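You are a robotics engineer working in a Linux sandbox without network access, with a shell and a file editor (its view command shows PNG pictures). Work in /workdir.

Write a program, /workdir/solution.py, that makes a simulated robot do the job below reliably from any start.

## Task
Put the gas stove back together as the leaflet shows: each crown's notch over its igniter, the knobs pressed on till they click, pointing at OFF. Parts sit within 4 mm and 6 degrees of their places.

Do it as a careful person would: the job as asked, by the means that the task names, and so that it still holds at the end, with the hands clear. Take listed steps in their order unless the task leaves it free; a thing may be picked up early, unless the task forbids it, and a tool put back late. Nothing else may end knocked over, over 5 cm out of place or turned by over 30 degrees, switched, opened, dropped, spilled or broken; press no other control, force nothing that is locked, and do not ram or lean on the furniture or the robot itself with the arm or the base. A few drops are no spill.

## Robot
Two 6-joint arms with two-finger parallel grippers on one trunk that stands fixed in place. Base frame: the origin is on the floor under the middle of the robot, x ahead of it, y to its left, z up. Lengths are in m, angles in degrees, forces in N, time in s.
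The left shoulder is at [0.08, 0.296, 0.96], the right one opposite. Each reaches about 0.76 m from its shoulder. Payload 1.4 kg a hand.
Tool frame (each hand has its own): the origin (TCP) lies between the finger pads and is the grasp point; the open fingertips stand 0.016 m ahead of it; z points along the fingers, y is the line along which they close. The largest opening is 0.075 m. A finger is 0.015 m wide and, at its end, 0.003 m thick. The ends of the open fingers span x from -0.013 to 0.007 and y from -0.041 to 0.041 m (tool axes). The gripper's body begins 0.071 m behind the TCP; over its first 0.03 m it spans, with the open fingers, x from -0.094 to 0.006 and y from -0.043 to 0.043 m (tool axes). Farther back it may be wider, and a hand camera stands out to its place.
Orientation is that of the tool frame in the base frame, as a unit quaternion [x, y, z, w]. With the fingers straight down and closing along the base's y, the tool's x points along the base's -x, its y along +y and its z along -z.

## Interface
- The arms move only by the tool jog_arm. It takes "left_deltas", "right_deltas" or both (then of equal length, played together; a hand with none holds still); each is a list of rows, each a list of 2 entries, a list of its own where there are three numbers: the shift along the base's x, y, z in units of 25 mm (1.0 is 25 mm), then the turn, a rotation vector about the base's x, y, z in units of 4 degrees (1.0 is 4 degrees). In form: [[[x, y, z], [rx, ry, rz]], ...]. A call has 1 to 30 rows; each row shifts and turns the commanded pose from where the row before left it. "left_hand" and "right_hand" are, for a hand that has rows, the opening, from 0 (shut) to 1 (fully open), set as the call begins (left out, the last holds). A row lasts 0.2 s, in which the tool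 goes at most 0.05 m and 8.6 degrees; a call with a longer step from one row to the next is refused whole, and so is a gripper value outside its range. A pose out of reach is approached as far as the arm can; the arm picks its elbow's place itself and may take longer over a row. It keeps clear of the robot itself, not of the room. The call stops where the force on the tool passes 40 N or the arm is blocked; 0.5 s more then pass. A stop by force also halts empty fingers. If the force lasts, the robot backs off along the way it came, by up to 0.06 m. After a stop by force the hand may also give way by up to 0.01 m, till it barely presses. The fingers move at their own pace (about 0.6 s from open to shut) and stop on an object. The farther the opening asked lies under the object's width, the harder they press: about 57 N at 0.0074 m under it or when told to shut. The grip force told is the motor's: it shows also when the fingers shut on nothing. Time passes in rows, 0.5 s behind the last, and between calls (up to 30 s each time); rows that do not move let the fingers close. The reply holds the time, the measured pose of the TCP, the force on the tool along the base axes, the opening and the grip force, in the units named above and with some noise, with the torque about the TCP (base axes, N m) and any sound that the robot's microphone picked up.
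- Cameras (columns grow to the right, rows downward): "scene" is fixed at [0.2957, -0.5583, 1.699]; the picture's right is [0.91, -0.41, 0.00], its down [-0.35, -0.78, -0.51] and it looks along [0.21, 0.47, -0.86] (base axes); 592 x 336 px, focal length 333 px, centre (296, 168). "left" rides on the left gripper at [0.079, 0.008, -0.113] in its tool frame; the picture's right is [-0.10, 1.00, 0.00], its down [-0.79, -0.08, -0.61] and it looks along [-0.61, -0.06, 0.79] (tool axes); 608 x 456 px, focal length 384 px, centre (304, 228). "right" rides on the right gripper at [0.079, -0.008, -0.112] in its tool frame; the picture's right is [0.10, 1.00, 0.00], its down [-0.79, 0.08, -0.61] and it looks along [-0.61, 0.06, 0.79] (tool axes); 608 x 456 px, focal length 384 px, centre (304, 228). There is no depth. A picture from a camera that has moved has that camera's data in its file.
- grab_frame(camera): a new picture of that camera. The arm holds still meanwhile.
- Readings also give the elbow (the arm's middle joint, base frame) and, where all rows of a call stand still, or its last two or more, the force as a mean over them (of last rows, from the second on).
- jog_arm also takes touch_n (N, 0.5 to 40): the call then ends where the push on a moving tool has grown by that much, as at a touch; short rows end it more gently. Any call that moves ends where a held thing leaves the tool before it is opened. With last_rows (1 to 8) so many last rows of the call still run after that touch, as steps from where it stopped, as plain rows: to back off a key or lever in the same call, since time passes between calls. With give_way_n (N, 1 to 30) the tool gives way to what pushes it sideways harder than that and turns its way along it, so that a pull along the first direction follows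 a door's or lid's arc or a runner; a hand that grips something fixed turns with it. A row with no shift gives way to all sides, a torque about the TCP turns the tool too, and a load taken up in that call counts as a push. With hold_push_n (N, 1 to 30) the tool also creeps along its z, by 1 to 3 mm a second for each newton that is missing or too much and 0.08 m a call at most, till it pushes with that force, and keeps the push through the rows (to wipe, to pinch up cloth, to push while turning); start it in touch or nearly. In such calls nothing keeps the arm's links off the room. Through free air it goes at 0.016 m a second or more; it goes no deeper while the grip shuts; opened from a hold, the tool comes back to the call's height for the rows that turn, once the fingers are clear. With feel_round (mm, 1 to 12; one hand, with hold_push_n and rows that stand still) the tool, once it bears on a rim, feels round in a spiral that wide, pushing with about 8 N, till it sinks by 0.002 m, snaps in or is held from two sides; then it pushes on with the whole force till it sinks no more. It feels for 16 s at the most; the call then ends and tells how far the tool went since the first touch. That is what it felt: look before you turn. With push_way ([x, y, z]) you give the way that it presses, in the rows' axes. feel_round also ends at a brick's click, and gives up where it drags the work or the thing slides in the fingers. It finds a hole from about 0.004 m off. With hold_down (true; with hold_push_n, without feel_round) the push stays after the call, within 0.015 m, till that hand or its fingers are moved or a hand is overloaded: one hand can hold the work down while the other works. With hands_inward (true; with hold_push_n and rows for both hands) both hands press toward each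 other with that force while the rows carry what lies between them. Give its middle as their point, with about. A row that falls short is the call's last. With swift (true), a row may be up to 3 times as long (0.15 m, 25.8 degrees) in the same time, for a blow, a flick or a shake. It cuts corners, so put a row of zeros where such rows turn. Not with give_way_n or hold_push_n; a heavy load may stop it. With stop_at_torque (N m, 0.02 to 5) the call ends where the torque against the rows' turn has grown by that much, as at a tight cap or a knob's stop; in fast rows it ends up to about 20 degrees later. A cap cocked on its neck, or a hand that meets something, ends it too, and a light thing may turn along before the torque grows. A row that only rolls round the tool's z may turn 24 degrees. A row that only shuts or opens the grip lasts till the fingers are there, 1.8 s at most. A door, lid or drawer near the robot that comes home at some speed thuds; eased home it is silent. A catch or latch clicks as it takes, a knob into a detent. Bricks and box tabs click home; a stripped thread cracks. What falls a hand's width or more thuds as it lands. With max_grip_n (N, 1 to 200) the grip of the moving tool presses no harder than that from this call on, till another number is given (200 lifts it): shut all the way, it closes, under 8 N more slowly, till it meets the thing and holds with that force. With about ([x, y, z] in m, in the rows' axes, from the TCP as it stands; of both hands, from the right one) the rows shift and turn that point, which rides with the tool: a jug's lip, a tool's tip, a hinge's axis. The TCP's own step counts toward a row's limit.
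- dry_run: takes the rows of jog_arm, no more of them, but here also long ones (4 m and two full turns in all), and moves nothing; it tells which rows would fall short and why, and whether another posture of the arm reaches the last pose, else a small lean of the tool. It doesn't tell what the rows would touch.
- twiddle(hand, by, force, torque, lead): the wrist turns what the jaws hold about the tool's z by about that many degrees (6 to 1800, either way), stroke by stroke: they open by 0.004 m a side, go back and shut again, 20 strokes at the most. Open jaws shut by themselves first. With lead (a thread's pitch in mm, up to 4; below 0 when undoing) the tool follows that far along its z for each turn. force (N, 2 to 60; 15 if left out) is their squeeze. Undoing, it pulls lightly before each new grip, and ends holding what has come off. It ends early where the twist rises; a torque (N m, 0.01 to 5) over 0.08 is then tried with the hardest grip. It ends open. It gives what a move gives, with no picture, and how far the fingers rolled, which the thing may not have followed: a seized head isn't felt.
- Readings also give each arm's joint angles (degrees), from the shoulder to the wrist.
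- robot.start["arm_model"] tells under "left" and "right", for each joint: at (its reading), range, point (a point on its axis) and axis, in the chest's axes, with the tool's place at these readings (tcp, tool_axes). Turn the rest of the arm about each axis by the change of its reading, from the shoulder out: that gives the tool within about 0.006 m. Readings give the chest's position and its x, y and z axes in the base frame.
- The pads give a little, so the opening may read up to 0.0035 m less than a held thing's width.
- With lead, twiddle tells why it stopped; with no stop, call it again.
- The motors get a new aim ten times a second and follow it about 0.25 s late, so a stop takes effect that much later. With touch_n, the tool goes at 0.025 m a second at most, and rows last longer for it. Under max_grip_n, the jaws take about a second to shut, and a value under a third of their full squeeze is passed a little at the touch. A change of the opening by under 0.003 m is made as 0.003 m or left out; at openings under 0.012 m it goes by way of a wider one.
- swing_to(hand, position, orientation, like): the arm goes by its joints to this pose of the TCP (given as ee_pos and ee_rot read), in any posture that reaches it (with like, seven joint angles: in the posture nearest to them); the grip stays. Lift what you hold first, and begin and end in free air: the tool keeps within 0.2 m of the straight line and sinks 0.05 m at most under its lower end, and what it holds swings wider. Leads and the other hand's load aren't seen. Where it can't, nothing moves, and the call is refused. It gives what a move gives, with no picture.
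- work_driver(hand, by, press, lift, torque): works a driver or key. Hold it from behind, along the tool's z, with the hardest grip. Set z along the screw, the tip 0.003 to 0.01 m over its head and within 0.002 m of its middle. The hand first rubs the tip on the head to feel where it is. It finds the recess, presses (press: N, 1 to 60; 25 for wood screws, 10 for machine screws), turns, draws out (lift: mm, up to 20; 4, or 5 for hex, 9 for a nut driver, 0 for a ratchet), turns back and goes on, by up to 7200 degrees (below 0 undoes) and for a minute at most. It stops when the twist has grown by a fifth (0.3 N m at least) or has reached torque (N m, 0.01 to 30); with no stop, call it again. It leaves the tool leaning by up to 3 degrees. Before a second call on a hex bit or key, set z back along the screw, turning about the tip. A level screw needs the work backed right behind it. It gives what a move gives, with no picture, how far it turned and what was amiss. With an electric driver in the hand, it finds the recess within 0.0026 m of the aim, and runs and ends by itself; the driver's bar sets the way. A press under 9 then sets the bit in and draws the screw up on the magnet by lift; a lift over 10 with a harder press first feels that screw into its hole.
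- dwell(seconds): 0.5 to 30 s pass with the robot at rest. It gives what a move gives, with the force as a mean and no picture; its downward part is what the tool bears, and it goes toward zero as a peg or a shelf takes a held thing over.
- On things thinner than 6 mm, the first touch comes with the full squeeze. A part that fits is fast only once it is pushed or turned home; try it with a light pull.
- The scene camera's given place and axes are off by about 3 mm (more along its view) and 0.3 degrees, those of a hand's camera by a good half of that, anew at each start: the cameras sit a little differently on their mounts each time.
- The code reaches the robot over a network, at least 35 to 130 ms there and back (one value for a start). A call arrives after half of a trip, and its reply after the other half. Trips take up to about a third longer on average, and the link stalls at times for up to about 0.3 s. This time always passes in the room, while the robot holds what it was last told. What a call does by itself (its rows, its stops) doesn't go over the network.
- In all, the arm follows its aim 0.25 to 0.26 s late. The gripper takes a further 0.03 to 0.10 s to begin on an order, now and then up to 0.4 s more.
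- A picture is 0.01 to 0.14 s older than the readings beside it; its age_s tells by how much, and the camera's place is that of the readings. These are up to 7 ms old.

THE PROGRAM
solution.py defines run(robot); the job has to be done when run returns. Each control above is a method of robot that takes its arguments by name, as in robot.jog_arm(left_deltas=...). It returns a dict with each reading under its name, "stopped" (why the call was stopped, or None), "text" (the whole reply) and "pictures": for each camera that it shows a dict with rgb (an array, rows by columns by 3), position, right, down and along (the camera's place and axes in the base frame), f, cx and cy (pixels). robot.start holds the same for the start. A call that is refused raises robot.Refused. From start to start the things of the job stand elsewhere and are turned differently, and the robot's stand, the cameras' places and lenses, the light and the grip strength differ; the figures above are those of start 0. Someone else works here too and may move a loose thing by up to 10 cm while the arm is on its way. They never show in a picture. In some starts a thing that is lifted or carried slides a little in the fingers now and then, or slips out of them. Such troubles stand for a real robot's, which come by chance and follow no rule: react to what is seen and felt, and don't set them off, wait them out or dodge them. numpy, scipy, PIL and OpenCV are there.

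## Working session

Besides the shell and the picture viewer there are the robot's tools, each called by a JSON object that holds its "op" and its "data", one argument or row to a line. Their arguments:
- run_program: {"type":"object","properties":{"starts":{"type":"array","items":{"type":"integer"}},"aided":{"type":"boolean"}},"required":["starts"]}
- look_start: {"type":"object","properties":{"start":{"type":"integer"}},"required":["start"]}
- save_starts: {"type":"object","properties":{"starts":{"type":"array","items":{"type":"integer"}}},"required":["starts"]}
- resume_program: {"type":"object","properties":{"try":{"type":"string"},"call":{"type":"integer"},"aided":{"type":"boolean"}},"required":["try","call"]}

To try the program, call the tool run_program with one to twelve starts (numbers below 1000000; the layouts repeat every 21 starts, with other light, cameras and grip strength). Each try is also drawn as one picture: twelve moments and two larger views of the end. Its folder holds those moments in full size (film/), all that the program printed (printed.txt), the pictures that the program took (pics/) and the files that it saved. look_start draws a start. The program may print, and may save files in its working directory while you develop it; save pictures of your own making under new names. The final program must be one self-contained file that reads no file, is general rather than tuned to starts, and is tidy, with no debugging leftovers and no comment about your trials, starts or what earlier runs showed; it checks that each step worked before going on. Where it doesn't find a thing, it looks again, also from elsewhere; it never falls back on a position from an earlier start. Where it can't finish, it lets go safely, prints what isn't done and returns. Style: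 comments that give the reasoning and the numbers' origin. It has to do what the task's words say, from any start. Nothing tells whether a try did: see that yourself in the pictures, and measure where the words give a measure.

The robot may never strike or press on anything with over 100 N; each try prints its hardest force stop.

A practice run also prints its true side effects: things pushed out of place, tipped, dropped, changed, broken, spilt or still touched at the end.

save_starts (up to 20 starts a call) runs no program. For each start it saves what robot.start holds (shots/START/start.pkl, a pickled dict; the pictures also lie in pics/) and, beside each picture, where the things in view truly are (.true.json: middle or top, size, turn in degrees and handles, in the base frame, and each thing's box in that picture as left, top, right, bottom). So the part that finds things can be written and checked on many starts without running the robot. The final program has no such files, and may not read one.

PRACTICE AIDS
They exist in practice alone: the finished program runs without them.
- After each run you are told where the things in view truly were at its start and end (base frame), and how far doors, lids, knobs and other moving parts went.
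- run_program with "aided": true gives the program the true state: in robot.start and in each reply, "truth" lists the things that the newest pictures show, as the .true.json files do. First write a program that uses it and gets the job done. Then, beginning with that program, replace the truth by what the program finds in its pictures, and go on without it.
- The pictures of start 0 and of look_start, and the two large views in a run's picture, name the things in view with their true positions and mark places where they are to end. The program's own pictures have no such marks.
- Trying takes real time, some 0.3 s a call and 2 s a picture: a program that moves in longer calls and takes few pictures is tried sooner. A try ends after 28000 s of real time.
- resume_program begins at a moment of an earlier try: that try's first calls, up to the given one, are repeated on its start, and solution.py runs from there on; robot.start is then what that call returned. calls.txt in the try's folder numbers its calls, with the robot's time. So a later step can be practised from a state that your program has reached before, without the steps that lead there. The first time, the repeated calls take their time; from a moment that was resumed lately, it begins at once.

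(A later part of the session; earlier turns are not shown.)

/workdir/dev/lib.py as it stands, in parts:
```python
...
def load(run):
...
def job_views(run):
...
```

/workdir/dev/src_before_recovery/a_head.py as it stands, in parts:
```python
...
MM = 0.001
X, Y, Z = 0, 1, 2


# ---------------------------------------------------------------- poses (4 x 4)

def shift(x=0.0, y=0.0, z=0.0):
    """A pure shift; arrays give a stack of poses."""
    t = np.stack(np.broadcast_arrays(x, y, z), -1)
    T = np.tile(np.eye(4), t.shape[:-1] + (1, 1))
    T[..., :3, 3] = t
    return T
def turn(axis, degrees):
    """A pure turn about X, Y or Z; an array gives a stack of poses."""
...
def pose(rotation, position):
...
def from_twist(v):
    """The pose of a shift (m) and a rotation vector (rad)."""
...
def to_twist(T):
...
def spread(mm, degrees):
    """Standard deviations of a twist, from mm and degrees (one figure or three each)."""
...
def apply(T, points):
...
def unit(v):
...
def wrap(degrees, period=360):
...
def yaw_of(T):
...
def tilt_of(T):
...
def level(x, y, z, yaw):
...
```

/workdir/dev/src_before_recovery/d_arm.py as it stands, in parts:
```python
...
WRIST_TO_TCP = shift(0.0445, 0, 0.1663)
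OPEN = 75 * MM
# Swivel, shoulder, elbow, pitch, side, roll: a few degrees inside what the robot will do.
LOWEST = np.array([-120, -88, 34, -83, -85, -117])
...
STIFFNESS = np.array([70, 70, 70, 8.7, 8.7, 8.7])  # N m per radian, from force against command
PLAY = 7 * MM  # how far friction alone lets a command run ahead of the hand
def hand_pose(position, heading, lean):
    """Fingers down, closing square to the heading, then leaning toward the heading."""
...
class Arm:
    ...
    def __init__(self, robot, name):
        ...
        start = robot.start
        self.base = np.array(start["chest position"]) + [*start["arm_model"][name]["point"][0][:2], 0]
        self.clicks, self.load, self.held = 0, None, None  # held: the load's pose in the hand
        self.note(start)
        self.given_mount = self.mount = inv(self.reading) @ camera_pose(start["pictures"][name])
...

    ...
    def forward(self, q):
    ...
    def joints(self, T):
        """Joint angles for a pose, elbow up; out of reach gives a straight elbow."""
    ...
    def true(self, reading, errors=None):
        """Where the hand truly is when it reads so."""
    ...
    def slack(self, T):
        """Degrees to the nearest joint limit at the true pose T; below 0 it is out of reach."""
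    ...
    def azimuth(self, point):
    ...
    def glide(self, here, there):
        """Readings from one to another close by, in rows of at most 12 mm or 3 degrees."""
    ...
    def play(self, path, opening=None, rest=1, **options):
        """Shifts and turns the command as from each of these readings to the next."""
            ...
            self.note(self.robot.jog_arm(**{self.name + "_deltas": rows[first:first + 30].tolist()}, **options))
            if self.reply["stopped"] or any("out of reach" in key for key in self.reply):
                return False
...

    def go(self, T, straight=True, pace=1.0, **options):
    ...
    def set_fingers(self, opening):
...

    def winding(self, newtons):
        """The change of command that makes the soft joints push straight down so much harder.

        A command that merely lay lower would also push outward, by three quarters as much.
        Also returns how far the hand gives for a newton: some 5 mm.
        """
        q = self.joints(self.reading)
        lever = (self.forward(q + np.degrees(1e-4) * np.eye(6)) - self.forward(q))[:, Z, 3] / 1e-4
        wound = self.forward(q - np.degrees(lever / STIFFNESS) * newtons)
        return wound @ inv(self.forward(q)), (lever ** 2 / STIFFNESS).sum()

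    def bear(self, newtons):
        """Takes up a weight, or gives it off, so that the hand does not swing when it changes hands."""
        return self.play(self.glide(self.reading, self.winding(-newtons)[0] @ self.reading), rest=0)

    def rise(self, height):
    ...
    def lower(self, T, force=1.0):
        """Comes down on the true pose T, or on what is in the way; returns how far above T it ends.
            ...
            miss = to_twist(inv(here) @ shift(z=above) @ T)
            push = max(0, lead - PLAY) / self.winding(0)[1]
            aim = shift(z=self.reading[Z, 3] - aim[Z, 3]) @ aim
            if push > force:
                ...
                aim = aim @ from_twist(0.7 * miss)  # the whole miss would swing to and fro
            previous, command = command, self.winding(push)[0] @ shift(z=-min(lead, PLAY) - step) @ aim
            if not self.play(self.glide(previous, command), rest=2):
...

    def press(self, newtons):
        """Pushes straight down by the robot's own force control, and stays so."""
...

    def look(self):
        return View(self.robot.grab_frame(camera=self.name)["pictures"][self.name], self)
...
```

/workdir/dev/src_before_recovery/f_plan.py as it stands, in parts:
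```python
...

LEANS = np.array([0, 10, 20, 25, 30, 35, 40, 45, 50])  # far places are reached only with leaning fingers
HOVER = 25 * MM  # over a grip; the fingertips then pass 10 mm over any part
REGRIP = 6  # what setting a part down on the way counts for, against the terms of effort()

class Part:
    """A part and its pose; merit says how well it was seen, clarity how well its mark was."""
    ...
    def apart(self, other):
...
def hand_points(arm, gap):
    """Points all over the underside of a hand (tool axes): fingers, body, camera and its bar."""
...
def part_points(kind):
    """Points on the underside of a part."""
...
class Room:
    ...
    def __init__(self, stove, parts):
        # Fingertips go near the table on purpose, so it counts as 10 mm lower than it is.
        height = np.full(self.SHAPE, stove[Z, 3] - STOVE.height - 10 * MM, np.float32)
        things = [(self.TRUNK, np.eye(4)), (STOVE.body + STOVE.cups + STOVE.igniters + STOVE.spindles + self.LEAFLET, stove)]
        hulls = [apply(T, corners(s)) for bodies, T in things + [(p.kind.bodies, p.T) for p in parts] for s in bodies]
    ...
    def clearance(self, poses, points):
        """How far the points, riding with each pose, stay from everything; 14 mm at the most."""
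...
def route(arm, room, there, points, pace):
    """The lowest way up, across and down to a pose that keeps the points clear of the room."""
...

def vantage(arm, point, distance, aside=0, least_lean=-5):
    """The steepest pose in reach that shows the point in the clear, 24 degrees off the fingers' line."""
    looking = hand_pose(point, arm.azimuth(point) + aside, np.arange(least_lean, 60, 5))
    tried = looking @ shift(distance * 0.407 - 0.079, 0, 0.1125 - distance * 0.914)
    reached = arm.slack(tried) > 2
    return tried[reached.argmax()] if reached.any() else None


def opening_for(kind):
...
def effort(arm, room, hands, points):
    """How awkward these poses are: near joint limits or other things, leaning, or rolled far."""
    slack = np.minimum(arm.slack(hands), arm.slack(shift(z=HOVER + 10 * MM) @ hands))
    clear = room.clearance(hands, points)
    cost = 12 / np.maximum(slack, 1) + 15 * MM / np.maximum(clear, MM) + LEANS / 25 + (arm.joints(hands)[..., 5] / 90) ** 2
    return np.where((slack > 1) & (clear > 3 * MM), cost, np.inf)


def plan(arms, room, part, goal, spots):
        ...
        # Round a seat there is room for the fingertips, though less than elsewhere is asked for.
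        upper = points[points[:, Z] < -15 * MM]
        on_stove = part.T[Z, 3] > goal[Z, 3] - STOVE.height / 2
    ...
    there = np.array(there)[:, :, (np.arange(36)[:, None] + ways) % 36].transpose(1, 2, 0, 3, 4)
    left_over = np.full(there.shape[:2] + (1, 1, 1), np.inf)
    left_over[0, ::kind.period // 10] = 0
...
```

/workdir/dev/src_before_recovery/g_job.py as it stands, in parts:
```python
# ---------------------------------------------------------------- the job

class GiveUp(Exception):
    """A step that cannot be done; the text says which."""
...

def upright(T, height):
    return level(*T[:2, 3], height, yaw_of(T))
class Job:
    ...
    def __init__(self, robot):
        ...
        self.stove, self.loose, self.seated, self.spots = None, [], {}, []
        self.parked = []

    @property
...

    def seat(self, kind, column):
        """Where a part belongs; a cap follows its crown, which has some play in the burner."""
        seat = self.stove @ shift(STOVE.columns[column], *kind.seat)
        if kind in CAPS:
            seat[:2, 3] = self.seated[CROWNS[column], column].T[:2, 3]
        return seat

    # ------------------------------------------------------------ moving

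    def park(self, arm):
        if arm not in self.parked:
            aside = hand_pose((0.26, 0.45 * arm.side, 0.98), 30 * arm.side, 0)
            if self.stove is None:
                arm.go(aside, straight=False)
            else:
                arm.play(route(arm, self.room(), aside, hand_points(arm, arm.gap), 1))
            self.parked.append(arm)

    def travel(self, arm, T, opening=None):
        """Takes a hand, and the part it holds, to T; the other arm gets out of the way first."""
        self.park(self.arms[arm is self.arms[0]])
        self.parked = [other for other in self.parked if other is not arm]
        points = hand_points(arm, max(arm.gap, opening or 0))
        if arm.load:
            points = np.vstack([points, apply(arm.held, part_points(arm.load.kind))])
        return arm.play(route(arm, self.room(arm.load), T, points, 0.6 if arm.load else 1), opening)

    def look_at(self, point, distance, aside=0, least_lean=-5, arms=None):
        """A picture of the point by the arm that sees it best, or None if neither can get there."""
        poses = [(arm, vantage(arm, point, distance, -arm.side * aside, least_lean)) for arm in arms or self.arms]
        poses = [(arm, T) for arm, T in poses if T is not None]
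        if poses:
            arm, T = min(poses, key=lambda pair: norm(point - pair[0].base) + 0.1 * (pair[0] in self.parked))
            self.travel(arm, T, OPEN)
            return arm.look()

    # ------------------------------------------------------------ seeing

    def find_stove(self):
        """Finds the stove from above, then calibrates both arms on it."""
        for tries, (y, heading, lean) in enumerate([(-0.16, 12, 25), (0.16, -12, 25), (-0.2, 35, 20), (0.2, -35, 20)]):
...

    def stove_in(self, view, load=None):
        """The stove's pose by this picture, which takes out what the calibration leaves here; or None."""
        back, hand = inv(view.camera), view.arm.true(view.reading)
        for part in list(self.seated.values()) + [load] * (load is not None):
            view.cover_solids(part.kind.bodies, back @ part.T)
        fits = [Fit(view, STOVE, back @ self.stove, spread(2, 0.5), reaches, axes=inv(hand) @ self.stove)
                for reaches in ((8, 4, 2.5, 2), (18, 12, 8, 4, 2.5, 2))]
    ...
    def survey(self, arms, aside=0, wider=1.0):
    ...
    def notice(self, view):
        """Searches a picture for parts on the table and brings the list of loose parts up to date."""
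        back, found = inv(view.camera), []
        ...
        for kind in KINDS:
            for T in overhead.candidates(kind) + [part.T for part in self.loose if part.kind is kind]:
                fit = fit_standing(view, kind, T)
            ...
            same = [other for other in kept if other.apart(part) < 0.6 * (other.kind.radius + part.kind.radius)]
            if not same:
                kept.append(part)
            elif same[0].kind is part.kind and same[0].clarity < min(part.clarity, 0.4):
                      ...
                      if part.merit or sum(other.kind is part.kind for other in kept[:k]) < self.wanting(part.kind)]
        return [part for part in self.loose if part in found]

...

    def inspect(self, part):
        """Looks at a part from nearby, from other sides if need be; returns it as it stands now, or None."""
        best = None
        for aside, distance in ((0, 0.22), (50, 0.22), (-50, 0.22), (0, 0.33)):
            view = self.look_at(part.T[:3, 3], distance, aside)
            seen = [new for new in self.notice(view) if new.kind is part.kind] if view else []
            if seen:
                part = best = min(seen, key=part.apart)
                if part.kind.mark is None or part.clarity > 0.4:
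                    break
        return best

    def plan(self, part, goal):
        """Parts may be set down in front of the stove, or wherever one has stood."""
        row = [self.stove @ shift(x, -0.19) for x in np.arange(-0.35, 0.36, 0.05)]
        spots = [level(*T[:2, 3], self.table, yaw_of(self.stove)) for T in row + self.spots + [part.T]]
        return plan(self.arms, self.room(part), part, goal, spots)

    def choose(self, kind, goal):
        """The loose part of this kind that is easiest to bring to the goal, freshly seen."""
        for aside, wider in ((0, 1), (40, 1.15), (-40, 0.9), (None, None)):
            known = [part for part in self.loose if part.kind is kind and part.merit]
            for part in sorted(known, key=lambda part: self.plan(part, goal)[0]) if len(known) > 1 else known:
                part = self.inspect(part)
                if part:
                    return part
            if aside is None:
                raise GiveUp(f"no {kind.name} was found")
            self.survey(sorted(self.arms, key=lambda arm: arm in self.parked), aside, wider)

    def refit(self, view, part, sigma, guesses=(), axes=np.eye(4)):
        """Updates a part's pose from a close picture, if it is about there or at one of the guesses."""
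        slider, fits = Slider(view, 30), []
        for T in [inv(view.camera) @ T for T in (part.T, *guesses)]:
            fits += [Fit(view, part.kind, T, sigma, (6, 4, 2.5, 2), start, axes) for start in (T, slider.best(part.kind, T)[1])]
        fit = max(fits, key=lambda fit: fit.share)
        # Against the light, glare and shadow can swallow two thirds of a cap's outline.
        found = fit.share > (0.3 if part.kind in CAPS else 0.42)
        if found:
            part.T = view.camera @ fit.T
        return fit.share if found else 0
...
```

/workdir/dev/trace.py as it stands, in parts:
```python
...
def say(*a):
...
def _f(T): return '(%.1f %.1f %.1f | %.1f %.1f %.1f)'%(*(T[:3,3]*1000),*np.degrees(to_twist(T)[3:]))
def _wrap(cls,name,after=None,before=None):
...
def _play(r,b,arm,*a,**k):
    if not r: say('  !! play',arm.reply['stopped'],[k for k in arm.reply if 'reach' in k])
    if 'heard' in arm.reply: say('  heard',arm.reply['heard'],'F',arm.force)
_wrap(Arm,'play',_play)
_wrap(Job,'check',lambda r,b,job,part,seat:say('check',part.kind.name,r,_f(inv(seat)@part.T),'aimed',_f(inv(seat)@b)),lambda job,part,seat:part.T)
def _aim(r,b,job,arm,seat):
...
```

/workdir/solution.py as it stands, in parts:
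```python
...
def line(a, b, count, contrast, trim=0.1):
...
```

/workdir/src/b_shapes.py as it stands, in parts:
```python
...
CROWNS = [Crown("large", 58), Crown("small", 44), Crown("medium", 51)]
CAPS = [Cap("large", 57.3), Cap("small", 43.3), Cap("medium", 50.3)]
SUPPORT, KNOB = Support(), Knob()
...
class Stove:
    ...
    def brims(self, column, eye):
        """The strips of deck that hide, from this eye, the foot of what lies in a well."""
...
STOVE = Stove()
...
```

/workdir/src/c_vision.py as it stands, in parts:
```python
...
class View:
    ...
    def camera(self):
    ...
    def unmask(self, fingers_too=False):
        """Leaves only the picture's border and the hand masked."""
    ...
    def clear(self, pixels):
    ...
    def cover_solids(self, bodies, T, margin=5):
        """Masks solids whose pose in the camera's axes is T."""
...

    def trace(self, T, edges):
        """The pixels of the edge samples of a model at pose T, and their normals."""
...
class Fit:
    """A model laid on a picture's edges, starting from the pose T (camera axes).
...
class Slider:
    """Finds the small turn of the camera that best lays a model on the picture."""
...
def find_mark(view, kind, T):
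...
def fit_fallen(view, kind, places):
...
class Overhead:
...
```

View /workdir/dev/s.png

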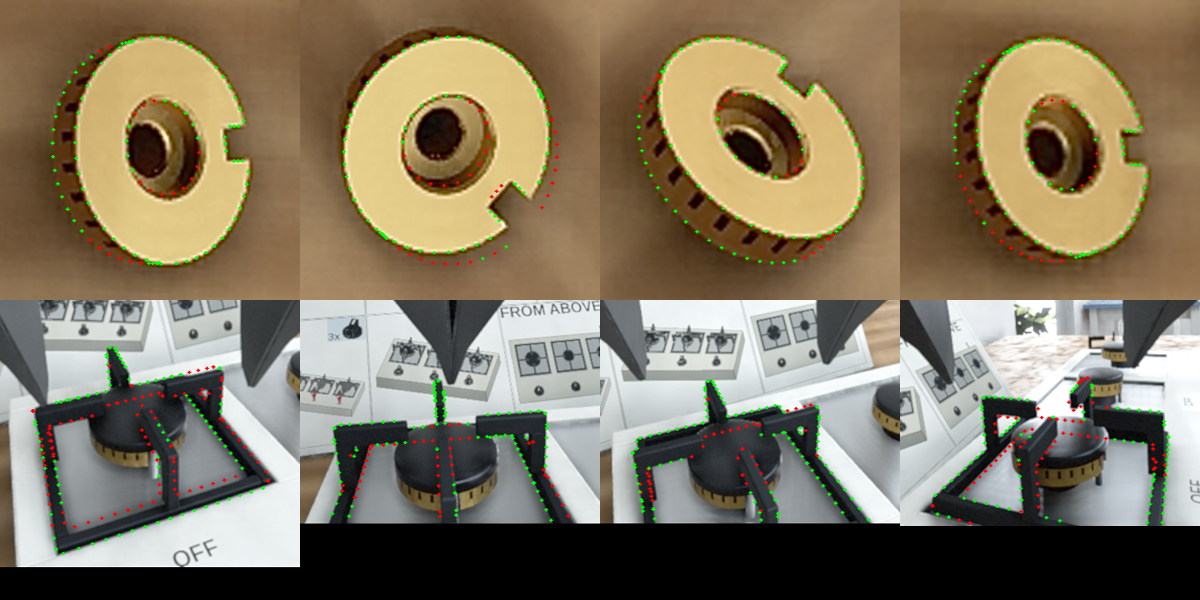

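```bash
cd /workdir; cat > dev/v2.py <<'E'
exec(open('/workdir/dev/lib.py').read())
import re
def f(T): return '(%.1f %.1f %.1f | %.1f %.1f %.1f)'%(*(T[:3,3]*1000),*np.degrees(to_twist(T)[3:]))
rows=[]
for run in ('013_start9','014_start12','014_start7','014_start6','013_start17','013_start4'):
    L,arms,V,S,N=job_views(run); txt=open(f'runs/{run}/trace.txt').read()
    checks={int(m[0]) for m in re.findall(r'\[(\d+)\] check (.*)',txt)}
    for i,v in V.items():
        for m,T0,T,sh in v.fits:
            if m is STOVE: continue
            if m.mark is not None and sh>0.42:
                d,c=find_mark(v,m,T); el=np.degrees(np.arcsin(unit(inv(T)[:3,3]-[0,0,m.height])[2])); rows.append((m is KNOB,i in checks,el,wrap(d),c))
            if m is SUPPORT and i in checks:
                st=[x[2] for x in v.fits if x[0] is STOVE][0]; P=inv(st)@T; col=np.abs(STOVE.columns-P[0,3]).argmin(); seat=st@shift(STOVE.columns[col],*SUPPORT.seat)@turn(Z,round(yaw_of(P)/90)*90)
                out=[]
                for mask in (0,1):
                    v.unmask()
                    for c in range(3):
                        for k in (CROWNS[c],CAPS[c]): v.cover_solids(k.bodies,st@shift(STOVE.columns[c],*k.seat),3)
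                    if mask: v.cover_solids(STOVE.brims(col,inv(st)[:3,3]),st,3)
                    r=max([Fit(v,m,t,spread(2,(2,2,4)),(6,4,2.5,2)) for t in (seat,T)],key=lambda r:r.share)
                    out.append('%.2f %s'%(r.share,f(shift(-STOVE.columns[col],*(-np.array(SUPPORT.seat)))@inv(st)@r.T@turn(Z,-round(yaw_of(P)/90)*90))))
                v.unmask(); print(run,i,col,*out)
R=np.array(rows,float)
for knob in (0,1):
    for chk in (0,1):
        r=R[(R[:,0]==knob)&(R[:,1]==chk)]; bad=np.abs(r[:,3])>20
        print('knob' if knob else 'crown','check' if chk else 'other',len(r),'wrong',bad.sum(),'clarity of wrong',np.sort(r[bad,4])[::-1][:6].round(2),'their elev',r[bad][np.argsort(-r[bad,4])][:6,2].round(),'clarity right',np.percentile(r[~bad,4],[0,10,50]).round(2))
E
python3 dev/v2.py
```

```text
013_start9 383 0 0.67 (1.6 2.5 -1.4 | -0.7 -0.6 -0.8) 0.74 (1.6 1.0 -1.1 | 0.1 -0.3 -0.4)
013_start9 424 2 0.77 (-1.9 1.1 -0.3 | 0.2 0.0 0.1) 0.74 (-2.3 1.7 -0.9 | 0.4 0.1 0.1)
013_start9 470 1 0.62 (1.0 0.4 -0.4 | 0.4 -0.0 -0.2) 0.77 (0.9 0.5 -0.4 | 0.4 -0.0 -0.2)
014_start12 606 0 0.67 (-1.0 1.0 -0.7 | 0.3 -0.1 -0.0) 0.75 (-1.0 1.0 -0.6 | 0.4 -0.1 -0.1)
014_start12 659 2 0.84 (-1.0 1.1 -0.2 | 0.1 0.2 0.2) 0.82 (-1.0 1.3 -0.4 | 0.1 0.2 0.2)
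014_start12 766 1 0.61 (-1.3 2.0 -1.6 | -0.0 0.3 0.4) 0.62 (-1.2 1.2 -1.5 | 0.4 0.3 0.3)
014_start6 441 0 0.59 (-1.6 -2.9 2.3 | -0.9 0.3 -0.0) 0.64 (-1.5 -2.7 2.1 | -0.9 0.3 0.0)
014_start6 485 0 0.48 (-1.7 -2.4 0.9 | -0.6 -0.1 -0.4) 0.57 (-1.7 -2.3 0.9 | -0.5 -0.0 -0.4)
013_start17 455 0 0.60 (0.9 1.3 -1.4 | -0.5 -0.4 -0.7) 0.68 (0.8 0.2 -1.2 | 0.3 -0.3 -0.5)
013_start4 367 0 0.62 (1.0 0.1 -0.9 | 0.3 -0.1 -0.2) 0.73 (1.0 0.1 -0.9 | 0.3 -0.1 -0.2)
013_start4 418 2 0.76 (-0.1 1.0 -0.0 | 0.1 0.1 0.2) 0.75 (-0.2 1.2 -0.2 | 0.1 0.2 0.2)
crown other 127 wrong 9 clarity of wrong [0.1  0.09 0.07 0.04 0.04 0.03] their elev [55. 55.  5. 55. 10. 55.] clarity right [0.   0.16 0.64]
crown check 18 wrong 0 clarity of wrong [] their elev [] clarity right [0.46 0.69 0.92]
knob other 53 wrong 1 clarity of wrong [0.01] their elev [6.] clarity right [0.   0.01 0.42]
knob check 7 wrong 0 clarity of wrong [] their elev [] clarity right [1.09 1.19 1.37]
```

```bash
cd /workdir; python3 - <<'E'
def sub(p,pairs):
    s=open(p).read()
    for a,b in pairs:
        assert s.count(a)==1,(p,a,s.count(a))
        s=s.replace(a,b)
    open(p,'w').write(s)
sub('src/a_head.py',[('''X, Y, Z = 0, 1, 2
''','''X, Y, Z = 0, 1, 2


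class GiveUp(Exception):
    """A step that cannot be done; the text says which."""


class Upset(Exception):
    """A move that went otherwise than planned, after which the step is begun anew."""
''')])
sub('src/d_arm.py',[
('''        self.clicks, self.load, self.held = 0, None, None  # held: the load's pose in the hand
''','''        self.clicks, self.load = 0, None
        self.held = self.source = None  # the load's pose in the hand; the hand's pose when it took it
'''),
('''            if self.reply["stopped"] or any(''','''            if self.load:
                self.load.T = self.pose @ self.held
                if self.gap < self.load.kind.width - PADS_GIVE:
                    self.load = None
                    raise Upset("slipped out")
            if self.reply["stopped"] or any('''),
('''OPEN = 75 * MM
''','''OPEN, PADS_GIVE = 75 * MM, 4 * MM
'''),
('''    def winding(self, newtons):
        """The change of command that makes the soft joints push straight down so much harder.

        A command that merely lay lower would also push outward, by three quarters as much.
        Also returns how far the hand gives for a newton: some 5 mm.
        """
        q = self.joints(self.reading)
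        lever = (self.forward(q + np.degrees(1e-4) * np.eye(6)) - self.forward(q))[:, Z, 3] / 1e-4
        wound = self.forward(q - np.degrees(lever / STIFFNESS) * newtons)
        return wound @ inv(self.forward(q)), (lever ** 2 / STIFFNESS).sum()

    def bear(self, newtons):
        """Takes up a weight, or gives it off, so that the hand does not swing when it changes hands."""
        return self.play(self.glide(self.reading, self.winding(-newtons)[0] @ self.reading), rest=0)
''','''    def winding(self, force):
        """The change of command that makes the soft joints exert that much more force (base axes).

        A command that merely lay lower would also push outward, by three quarters as much.
        """
        q = self.joints(self.reading)
        levers = (self.forward(q + np.degrees(1e-4) * np.eye(6)) - self.forward(q))[:, :3, 3] / 1e-4
        return self.forward(q + np.degrees(levers @ force / STIFFNESS)) @ inv(self.forward(q))

    def exert(self, force, rest=0):
        return self.play(self.glide(self.reading, self.winding(force) @ self.reading), rest=rest)
'''),
('''            push = max(0, lead - PLAY) / self.winding(0)[1]
''','''            # The hand gives some 5 mm for a newton.
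            push = max(0, lead - PLAY) / ((self.winding((0, 0, 1)) @ here)[Z, 3] - here[Z, 3])
'''),
('''self.winding(push)[0] @''','''self.winding((0, 0, -push)) @'''),
('''    def look(self):''','''    def relax(self):
        """Takes back a push, so that the hand stays put when it opens; by stages, so as never to pull."""
        self.press(1)
        for _ in range(3):
            self.exert(0.6 * self.force, rest=3)

    def look(self):'''),
])
sub('src/f_plan.py',[
('''LEANS = np.array([0, 10, 20, 25, 30, 35, 40, 45, 50])  # far places are reached only with leaning fingers
''','''# Far places are reached only with leaning fingers; beyond 50 degrees the camera sees things edge on.
LEANS = np.array([0, 10, 20, 25, 30, 35, 40, 45, 50, 55, 60])
LEAN_COSTS = LEANS / 25 + np.maximum(LEANS - 50, 0) / 6
'''),
('''        height = np.full(self.SHAPE, stove[Z, 3] - STOVE.height - 10 * MM, np.float32)
''','''        self.table = stove[Z, 3] - STOVE.height
        height = np.full(self.SHAPE, self.table - 10 * MM, np.float32)
'''),
('''def vantage(arm, point, distance, aside=0, least_lean=-5):
    """The steepest pose in reach that shows the point in the clear, 24 degrees off the fingers' line."""
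    looking = hand_pose(point, arm.azimuth(point) + aside, np.arange(least_lean, 60, 5))
    tried = looking @ shift(distance * 0.407 - 0.079, 0, 0.1125 - distance * 0.914)
    reached = arm.slack(tried) > 2
    return tried[reached.argmax()] if reached.any() else None
''','''def vantage(arm, room, point, distance, aside=0, least_lean=-5):
    """The steepest free pose in reach that shows the point in the clear, 24 degrees off the fingers' line."""
    looking = hand_pose(point, arm.azimuth(point) + aside, np.arange(least_lean, 60, 5))
    for away in distance + np.array([0, 30, 60]) * MM:
        tried = looking @ shift(away * 0.407 - 0.079, 0, 0.1125 - away * 0.914)
        good = (arm.slack(tried) > 2) & (room.clearance(tried, hand_points(arm, OPEN)) > 10 * MM)
        if good.any():
            return tried[good.argmax()]
    return None
'''),
('''    """How awkward these poses are: near joint limits or other things, leaning, or rolled far."""
''','''    """How awkward these poses are: near joint limits or other things, leaning, or rolled far.

    With the elbow nearly straight, every small move throws the hand about by some millimetres.
    """
'''),
('''    cost = 12 / np.maximum(slack, 1) + 15 * MM / np.maximum(clear, MM) + LEANS / 25 + (arm.joints(hands)[..., 5] / 90) ** 2
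    return np.where((slack > 1) & (clear > 3 * MM), cost, np.inf)
''','''    over_table = hands[..., Z, :3] @ points.T + hands[..., Z, 3:] - room.table
    free = (clear > 3 * MM) & (over_table > np.where(points[:, Z] < WRISTWARD, 10 * MM, 2 * MM)).all(-1)
    cost = 18 / np.maximum(slack, 1) + 15 * MM / np.maximum(clear, MM) + LEAN_COSTS + (arm.joints(hands)[..., 5] / 90) ** 2
    return np.where((slack > 1) & free, cost, np.inf)
'''),
('''points[points[:, Z] < -15 * MM]''','''points[points[:, Z] < WRISTWARD]'''),
('''REGRIP = 6 ''','''WRISTWARD = -15 * MM  # along the tool's z, where the fingertips end and the rest of the hand begins
REGRIP = 6 '''),
])
s=open('src/g_job.py').read()
head=s[s.index('def upright('):s.index('    def seat(self')]
calib=s[s.index('    # ------------------------------------------------------------ seeing'):s.index('    def inspect(self')]
new='# ---------------------------------------------------------------- the job\n\n'+head.replace("        self.parked = []\n","        self.parked, self.missed = [], []\n")+'''    def seat(self, kind, column):
        """Where a part belongs; a cap goes half way with its crown, which has some play in the burner."""
        seat = self.stove @ shift(STOVE.columns[column], *kind.seat)
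        if kind in CAPS:
            seat[:2, 3] = (seat[:2, 3] + self.seated[CROWNS[column], column].T[:2, 3]) / 2
        return seat

    # ------------------------------------------------------------ moving

    def steer(self, arm, T, opening=None):
        """Takes a hand, and the part it holds, to T by a free way; returns whether it got there."""
        points = hand_points(arm, max(arm.gap, opening or 0))
        if arm.load:
            points = np.vstack([points, apply(arm.held, part_points(arm.load.kind))])
        for _ in range(3):
            arm.play(route(arm, self.room(arm.load), T, points, 0.6 if arm.load else 1), opening)
            if arm.reply["stopped"]:
                arm.rise(30 * MM)
            elif norm(arm.pose[:3, 3] - T[:3, 3]) < 30 * MM:  # sag and friction leave up to 25 mm
                return True
        return False

    def park(self, arm):
        if arm not in self.parked:
            aside = hand_pose((0.26, 0.45 * arm.side, 0.98), 30 * arm.side, 0)
            if self.stove is None:
                arm.go(aside, straight=False)
            else:
                self.steer(arm, aside)
            self.parked.append(arm)

    def travel(self, arm, T, opening=None):
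        """Like steer, but the other arm gets out of the way first."""
        other = self.arms[arm is self.arms[0]]
        self.park(other)
        self.parked = [other]
        return self.steer(arm, T, opening)

    def hover(self, arm, T, opening=None):
        if not self.travel(arm, T, opening):
            raise Upset("is behind something that stops the arm")

    def look_at(self, point, distance, aside=0, least_lean=-5, arms=None):
        """A picture of the point by the arm that sees it best, or None if neither can get there."""
        room = self.room()
        poses = [(arm, vantage(arm, room, point, distance, -arm.side * aside, least_lean)) for arm in arms or self.arms]
        poses = [(arm, T) for arm, T in poses if T is not None]
        if not poses:
            return None
        arm, T = min(poses, key=lambda pair: norm(point - pair[0].base) + 0.1 * (pair[0] in self.parked))
        self.travel(arm, T, OPEN)
        return arm.look()

'''+calib+'''    def inspect(self, part):
        """Looks at a part on the table from nearby, from other sides if need be; returns it as it stands now, or None."""
        best = None
        for aside, distance in ((0, 0.22), (50, 0.22), (-50, 0.22), (0, 0.33)):
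            view = self.look_at(part.T[:3, 3], distance, aside)
            seen = [new for new in self.notice(view) if new.kind is part.kind] if view else []
            if seen:
                part = best = min(seen, key=part.apart)
                if part.kind.mark is None or part.clarity > 0.4:
                    break
        return best

    def find_fallen(self, part):
        """Looks for a part under where it was last, be it aslant or on the stove; returns it or None.

        Seen face on, a tilt and its mirror image look alike, so two views have to agree.
        """
        kind, sightings = part.kind, []
        places = [level(*part.T[:2, 3], z, yaw_of(part.T)) for z in (self.table, self.stove[Z, 3])]
        point = np.mean(places, 0)[:3, 3]
        part.merit = 0
        for aside, farther in ((0, 0), (40, 0), (-40, 0), (20, 0.08), (-20, 0.08)):
            view = self.look_at(point, 0.19 + kind.radius + farther, aside)
            if view is None:
                continue
            # Others of its kind would be taken for it, and a black cap swallows a support's outline.
            view.cover_parts(other for other in self.loose + list(self.seated.values())
                             if other is not part and other.merit and (other.kind is kind or kind is SUPPORT))
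            fit = fit_fallen(view, kind, places + Overhead(view, self.table).candidates(kind))
            T = view.camera @ fit.T
            if fit.share < 0.55 or not -8 * MM < T[Z, 3] - self.table < 110 * MM:
                continue
            sightings.append(Part(kind, T, fit.share, fit.clarity))
            agreeing = [s for s in sightings if norm(s.T[:3, 3] - T[:3, 3]) < 8 * MM and tilt_of(inv(T) @ s.T) < 10]
            if len(agreeing) > 1:
                best = max(agreeing, key=lambda s: s.merit + min(s.clarity, 0.4))
                part.T, part.merit, part.clarity = best.T, best.merit / 2, best.clarity
                if tilt_of(T) < 7 and T[Z, 3] < self.table + 10 * MM:
                    part.T = upright(part.T, self.table)
                self.loose = [other for other in self.loose if other is not part] + [part]
                return part
        return None

    def plan(self, part, goal):
        """Parts may be set down in front of the stove, or wherever one has stood."""
        row = [self.stove @ shift(x, -0.19) for x in np.arange(-0.35, 0.36, 0.05)]
        spots = [level(*T[:2, 3], self.table, yaw_of(self.stove)) for T in row + self.spots + [part.T]]
        return plan(self.arms, self.room(part), part, goal, spots)

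    def choose(self, kind, goal):
        """The loose part of this kind that is easiest to bring to the goal, freshly seen."""
        for aside, wider in ((0, 1), (40, 1.15), (-40, 0.9), (None, None)):
            known = [part for part in self.loose if part.kind is kind]
            for old in sorted(known, key=lambda part: (not part.merit, self.plan(part, goal)[0])):
                part = self.inspect(old) or self.find_fallen(old)
                if part:
                    return part
            if aside is not None:
                self.survey(sorted(self.arms, key=lambda arm: arm in self.parked), aside, wider)
        raise GiveUp(f"no {kind.name} was found")

    def refit(self, view, part, sigma, guesses=(), axes=np.eye(4), least=0):
        """Updates a part's pose from a close picture, if it is about there or at one of the guesses.

        Returns the fit's share, or 0 if it does not show so.
        """
        kind, slider, fits = part.kind, Slider(view, 30), []
        for T in [inv(view.camera) @ T for T in (part.T, *guesses)]:
            fits += [Fit(view, kind, T, sigma, (6, 4, 2.5, 2), start, axes) for start in (T, slider.best(kind, T)[1])]
        fit = max(fits, key=lambda fit: fit.share)
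        # Against the light, glare and shadow can swallow two thirds of a cap's outline.
        if fit.share <= max(least, 0.3 if kind in CAPS else 0.42):
            return 0
        if kind.mark is not None:
            degrees, clarity = find_mark(view, kind, fit.T)
            if clarity > 0.3 and abs(wrap(degrees)) > 20:
                return 0
        part.T = view.camera @ fit.T
        return fit.share

    def check(self, part, column):
        """Looks at a part that was let go on the stove; returns whether it sits as it should."""
        kind, seat, misses = part.kind, self.seat(part.kind, column), []
        for aside in (0, 35, -35):
            view = self.look_at(seat[:3, 3], 0.13 + 1.5 * kind.radius, aside)
            stove = self.stove_in(view, part) if view else None
            if stove is None:
                continue
            if kind is SUPPORT:
                view.cover_parts(self.seated.values(), 3)
                view.cover_solids(STOVE.brims(column, (inv(stove) @ view.camera)[:3, 3]), inv(view.camera) @ stove, 3)
            seen = Part(kind, stove @ inv(self.stove) @ part.T)
            lowered = stove @ inv(self.stove) @ level(*part.T[:2, 3], seat[Z, 3], yaw_of(part.T))
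            if not self.refit(view, seen, spread(2, (2, 2, 4)), [lowered]):
                continue
            part.T = self.stove @ inv(stove) @ seen.T
            off = inv(seat) @ part.T
            # One camera tells distance worst, so a miss along its line of sight counts less.
            sight = unit((inv(seat) @ view.camera)[:3, 3])
            turned = 0 if kind in CAPS else wrap(yaw_of(off), kind.period)
            misses.append(np.r_[off[:3, 3] - 0.4 * (off[:3, 3] @ sight) * sight, np.degrees(off[:2, Z]), turned])
            miss = np.mean(misses, 0)
            # The task allows 4 mm and 6 degrees; the rest is kept for the error of this measure.
            # A support with one side on the well's brim is tilted by 2.5 degrees.
            if norm(miss[:3]) < 3 * MM and norm(miss[3:5]) < (1.8 if kind is SUPPORT else 3.5) and abs(miss[5]) < 4:
                return True
        return False

    # ------------------------------------------------------------ handling

    def pick(self, arm, part, grip):
        """Grips a part and lifts it clear."""
        kind = part.kind
        self.hover(arm, shift(z=HOVER) @ part.T @ grip, opening_for(kind))
        # If it was missed here before and then found here again, it is only hard to see from this side.
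        if not (self.refit(arm.look(), part, spread((3.5, 3.5, 3), (0.5, 0.5, 3)))
                or any(part.apart(missed) < 8 * MM for missed in self.missed)):
            self.missed.append(Part(kind, part.T))
            raise Upset("is not where it was")
        arm.lower(shift(z=2 * MM) @ part.T @ grip)
        self.refit(arm.look(), part, spread(1, (0.5, 0.5, 1.5)))
        if not -4 * MM < arm.lower(part.T @ grip) < 2 * MM:
            raise Upset("could not be reached")
        arm.source, arm.held = arm.pose, inv(arm.pose) @ part.T
        arm.held[Y, 3] = 0  # the fingers centre it
        arm.set_fingers(0)
        part.merit /= 4  # any new sighting will be worth more
        if not -PADS_GIVE < arm.gap - kind.width < 2.5 * MM:
            raise Upset("was not gripped")
        arm.load = part
        self.spots.append(part.T)
        # Taking up its weight first keeps the hand from dragging it as it rises.
        if arm.exert((0, 0, kind.weight)):
            arm.rise(HOVER + 5 * MM)
        self.sight_load(arm)

    def let_go(self, arm, kind):
        load, arm.load = arm.load, None
        if load:
            arm.exert((0, 0, -kind.weight))
        arm.set_fingers(max(arm.gap, opening_for(kind)))
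        arm.rise(HOVER + 12 * MM)

    def sight_load(self, arm):
        """Takes a picture and finds the part in the hand, where it may have slid or swung."""
        part, view = arm.load, arm.look()
        share = self.refit(view, part, spread((1, 0.7, 1), (1.5, 3, 1.5)), axes=arm.held)
        if share < 0.6:
            swung = [arm.pose @ turn(Y, degrees) @ arm.held for degrees in (-30, -20, -10, 10, 20, 30)]
            self.refit(view, part, spread((4, 0.7, 4), (1.5, 6, 1.5)), swung, arm.held, max(share, 0.3) + 0.08)
        arm.held = inv(arm.pose) @ part.T
        return view

    def set_down(self, arm, spot):
        """Sets the load on the table, to be taken anew."""
        part = arm.load
        self.hover(arm, shift(z=HOVER) @ spot @ inv(arm.held))
        self.sight_load(arm)
        # The table's height is known to a few millimetres, so go on till it bears the part.
        arm.lower(shift(z=-12 * MM) @ spot @ inv(arm.held))
        self.let_go(arm, part.kind)
        part.T = upright(part.T, self.table)

    def put_back(self, arm, kind):
        """Frees the hand; a part that it still holds goes back to where it was taken."""
        try:
            if arm.load:
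                self.travel(arm, shift(z=HOVER) @ arm.source)
                arm.lower(shift(z=-12 * MM) @ arm.source)
        except Upset as reason:
            print(f"The {kind.name} {reason}.")
        self.let_go(arm, kind)

    def aim(self, arm, seat):
        """The seat's pose by a new picture of the load and the stove."""
        stove = self.stove_in(self.sight_load(arm), arm.load)
        return seat if stove is None else stove @ inv(self.stove) @ seat

    def descend(self, arm, seat, way_in):
        """Brings the load over its seat, aims by the picture and lowers it; way_in is its pose relative to the seat."""
        kind = arm.load.kind
        if arm.slack(seat @ inv(arm.held)) < 0:
            raise Upset("has slid too far in the hand")
        self.hover(arm, shift(z=kind.entry + 18 * MM) @ seat @ way_in @ inv(arm.held))
        for height in (9 * MM, 4 * MM):
            goal = self.aim(arm, seat)
            if arm.lower(shift(z=kind.entry + height) @ goal @ way_in @ inv(arm.held)) > 8 * MM:
                raise Upset("meets something over its seat")
        arm.lower(shift(z=-5 * MM) @ goal @ way_in @ inv(arm.held), force=5 if kind is KNOB else 2)
        return goal

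    def lay_in(self, arm, seat):
        """Puts a support into its well, corner first.

        It has 2 mm of play, hardly more than the aim is good for. Tilted by 4 degrees, three of its
        corners stay over the deck while the nearest goes in with room to spare; then the walls guide it.
        """
        corner = min(np.array([(1, 1, 0), (1, -1, 0), (-1, 1, 0), (-1, -1, 0)]),
                     key=lambda c: norm(apply(seat, c * SUPPORT.outer) - arm.base))
        foot = shift(*corner * SUPPORT.outer)
        tilted = foot @ from_twist(np.r_[0, 0, 0, np.radians(4) * unit(np.cross((0, 0, 1), corner))]) @ inv(foot)
        goal = self.descend(arm, seat, shift(*corner * -2.5 * MM) @ tilted)
        slid = goal @ shift(*corner * 4 * MM) @ tilted @ inv(arm.held)
        slid[Z, 3] = arm.pose[Z, 3]
        arm.lower(slid)
        goal[:2, 3] = (arm.load.T @ inv(tilted) @ shift(*corner * -1.8 * MM))[:2, 3]
        arm.lower(shift(z=-5 * MM) @ goal @ inv(arm.held), force=2)

    def insert(self, arm, seat):
        """Puts the load on its seat and lets go; returns False if a knob has not clicked."""
        part, kind, clicks = arm.load, arm.load.kind, arm.clicks
        heading = turn(Z, yaw_of(inv(seat) @ seat @ inv(arm.held) @ turn(Y, 180)))
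        # A miss is most likely along the camera's line of sight.
        for ahead, aside in ((0, 0), (0, 0), (-1.5, 0), (1.5, 0), (0, 1.5), (0, -1.5)):
            if kind is SUPPORT:
                self.lay_in(arm, seat.copy())
            else:
                self.descend(arm, seat, shift(*apply(heading, (ahead * MM, aside * MM, 0))))
            goal = self.aim(arm, seat)
            if part.T[Z, 3] - goal[Z, 3] < (0.45 if kind is SUPPORT else 0.7) * kind.entry:
                break
        else:
            raise Upset("does not go in")
        if kind is KNOB:
            # A push fit takes 5 to 25 N.
            for newtons in (14, 20, 25, 30):
                if arm.clicks == clicks:
                    arm.press(newtons)
            if arm.force[Z] > 4:
                arm.relax()
        self.let_go(arm, kind)
        part.T = seat @ inv(goal) @ part.T
        return kind is not KNOB or arm.clicks > clicks

    def mount(self, kind, column):
        """Brings a part of this kind to its seat, and starts over with it where that goes wrong."""
        seat, part = self.seat(kind, column), None
        for _ in range(10):
            part = part or self.choose(kind, seat)
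            cost, arm, grip, target, final = self.plan(part, seat)
            if not np.isfinite(cost):
                raise GiveUp(f"the {kind.name} is out of reach")
            try:
                self.pick(arm, part, grip)
                if not final:
                    self.set_down(arm, target)
                    part = self.inspect(part) or self.find_fallen(part)
                    continue
                if self.insert(arm, target) and self.check(part, column):
                    break
                print(f"The {kind.name} does not sit right.")
            except Upset as reason:
                print(f"The {kind.name} {reason}.")
                self.put_back(arm, kind)
            part = self.find_fallen(part)
            # It may lie right after all, though a knob will not have clicked by itself.
            if part and kind is not KNOB and norm(part.T[:3, 3] - seat[:3, 3]) < 6 * MM and self.check(part, column):
                break
        else:
            raise GiveUp(f"the {kind.name} could not be put in place")
        self.loose = [other for other in self.loose if other is not part]
        self.seated[kind, column] = part


def run(robot):
    job = Job(robot)
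    try:
        job.find_stove()
        # The leaflet's order. The middle comes last, as either arm can serve it.
        for kinds in (CROWNS, CAPS, [SUPPORT] * 3, [KNOB] * 3):
            for column in (0, 2, 1):
                job.mount(kinds[column], column)
    except GiveUp as reason:
        print("Not done:", reason)
    for arm in job.arms:
        job.park(arm)
'''
new=new.replace("yaw_of(inv(seat) @ seat @ inv(arm.held) @ turn(Y, 180))","yaw_of(inv(arm.held) @ turn(Y, 180))")
open('src/g_job.py','w').write(new)
sub('src/g_job.py',[
('''        back, hand = inv(view.camera), view.arm.true(view.reading)
        for part in list(self.seated.values()) + [load] * (load is not None):
            view.cover_solids(part.kind.bodies, back @ part.T)
''','''        back, hand = inv(view.camera), view.arm.true(view.reading)
        view.cover_parts([*self.seated.values(), load])
'''),
('def stove_in(self, view, load=None):','def stove_in(self, view, load):'),
('''        return [part for part in self.loose if part in found]''','''        return [part for part in self.loose if any(new.kind is part.kind and new.apart(part) < 15 * MM for new in found)]'''),
('''        """Searches a picture for parts on the table and brings the list of loose parts up to date."""''','''        """Searches a picture for parts on the table, brings the list of loose parts up to date and returns those seen."""'''),
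('''            if not same:
                kept.append(part)''','''            if not same or not part.merit and part.T[Z, 3] > self.table + 30 * MM:
                kept.append(part)''') ,
])
sub('src/g_job.py',[('''            if not same or not part.merit and part.T[Z, 3] > self.table + 30 * MM:
''','''            if not same:
''')])
sub('src/c_vision.py',[('''    def trace(self, T, edges):''','''    def cover_parts(self, parts, margin=5):
        for part in parts:
            self.cover_solids(part.kind.bodies, inv(self.camera) @ part.T, margin)

    def trace(self, T, edges):''')])
sub('dev/trace.py',[
("_wrap(Job,'check',lambda r,b,job,part,seat:say('check',part.kind.name,r,_f(inv(seat)@part.T),'aimed',_f(inv(seat)@b)),lambda job,part,seat:part.T)",
 "_wrap(Job,'check',lambda r,b,job,part,c:say('check',part.kind.name,r,_f(inv(job.seat(part.kind,c))@part.T),'aimed',_f(inv(job.seat(part.kind,c))@b)),lambda job,part,c:part.T)\n_wrap(Job,'find_fallen',lambda r,b,job,part:say('fallen',part.kind.name,_f(b),'->',r and _f(r.T)),lambda job,part:part.T)\n_wrap(Job,'put_back',None,lambda job,arm,kind:say('put back',bool(arm.load)))\n_wrap(Arm,'relax',lambda r,b,arm:say('  relaxed F',arm.force))\n_ff=fit_fallen\ndef fit_fallen(view,kind,places):\n    r=_ff(view,kind,places); say('  fallen fit %.2f %.2f'%(r.share,r.in_view),_f(view.camera@r.T)); LOG.notes.append(('fit',view.i,kind.name,r.T,r.T,r.share)); return r"),
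("_wrap(Arm,'play',_play)","_wrap(Arm,'note',lambda r,b,arm,reply:reply.get('stopped') and say('  !! stop',reply['stopped'][:70]))\n_wrap(Arm,'play',_play)"),
("    if not r: say('  !! play',arm.reply['stopped'],[k for k in arm.reply if 'reach' in k])","    if not r and not arm.reply['stopped']: say('  !! reach')"),
])
E
sed -i 's/^LEANS=.*//' dev/p3.py; python3 dev/build.py dev dev/trace.py; python3 -m pyflakes solution.py 2>&1 | head; python3 dev/p1.py 0 1 3 8 10 12 20
```

```text
1607 lines
python3.13: No module named pyflakes
0 r0/16>l40 r40/8 r45/8 l50/7 r35/6 r45/7 l35/6 r55/10 r55/11 l20/5 l10/15>r10 r0/16>l35 9s
1 l45/8 r30/7 r40/10 l45/7 r25/6 r40/6 l40/6 r50/7 l50/8 l20/5 r10/5 l0/15>r20 8s
3 l0/16>l35 r0/18>r35 r45/7 r0/15>l35 r40/7 r45/7 l30/6 r40/8 l50/8 l10/5 r20/5 l0/16>r25 10s
8 l50/8 r45/7 r50/8 l50/7 r45/7 r50/8 l50/7 r50/7 r50/9 l30/7 l0/15>r20 r0/17>l50 8s
10 l50/8 r50/10 r50/8 l50/7 r50/7 r50/8 l50/8 r45/7 l50/22>r50 l30/6 r25/6 l0/17>r35 8s
12 r45/7 r0/15>r30 r35/6 l45/7 r30/6 r35/6 l40/7 r30/6 l60/14 l25/5 r10/5 l50/9 7s
20 r45/11 r40/10 r30/6 l45/7 r25/6 r30/6 l40/7 r40/6 l60/13 l25/5 r10/4 l0/14>r10 7s
```

```bash
cd /workdir; cat > dev/sub.py <<'E'
def sub(p,pairs):
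    p='/workdir/'+p; s=open(p).read()
    for a,b in pairs:
        assert s.count(a)==1,(p,a,s.count(a))
        s=s.replace(a,b)
    open(p,'w').write(s)
E
python3 - <<'E'
exec(open('dev/sub.py').read())
sub('src/f_plan.py',[
('''# Far places are reached only with leaning fingers; beyond 50 degrees the camera sees things edge on.
LEANS = np.array([0, 10, 20, 25, 30, 35, 40, 45, 50, 55, 60])
LEAN_COSTS = LEANS / 25 + np.maximum(LEANS - 50, 0) / 6
''','''LEANS = np.array([0, 10, 20, 25, 30, 35, 40, 45, 50, 55, 60])  # far places are reached only with leaning fingers
'''),
('LEAN_COSTS +','LEANS / 25 +'),
('''    left_over = np.full(''','''    there[0, ..., LEANS > 50] = np.inf  # the camera would see the stove edge on
    left_over = np.full('''),
])
sub('src/g_job.py',[
("[part.T for part in self.loose if part.kind is kind]:","[upright(part.T, self.table) for part in self.loose if part.kind is kind]:"),
('''        goal[:2, 3] = (arm.load.T @ inv(tilted) @ shift(*corner * -1.8 * MM))[:2, 3]
        arm.lower(shift(z=-5 * MM) @ goal @ inv(arm.held), force=2)
''','''        middle = arm.load.T @ inv(tilted) @ shift(*corner * -1.8 * MM)
        arm.lower(level(*middle[:2, 3], goal[Z, 3] - 5 * MM, yaw_of(goal)) @ inv(arm.held), force=2)
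'''),
("self.lay_in(arm, seat.copy())","self.lay_in(arm, seat)"),
])
E
python3 dev/build.py dev dev/trace.py; python3 dev/p1.py 0 12
```

```text
1606 lines
0 r0/16>l40 r40/8 r45/8 l50/7 r35/6 r45/7 l35/6 l0/15>r35 r60/21>r45 l20/5 l10/15>r10 r0/16>l35 11s
12 r45/7 r0/15>r30 r35/6 l45/7 r30/6 r35/6 l40/7 r30/6 l35/19>r40 l25/5 r10/5 l50/9 7s
```

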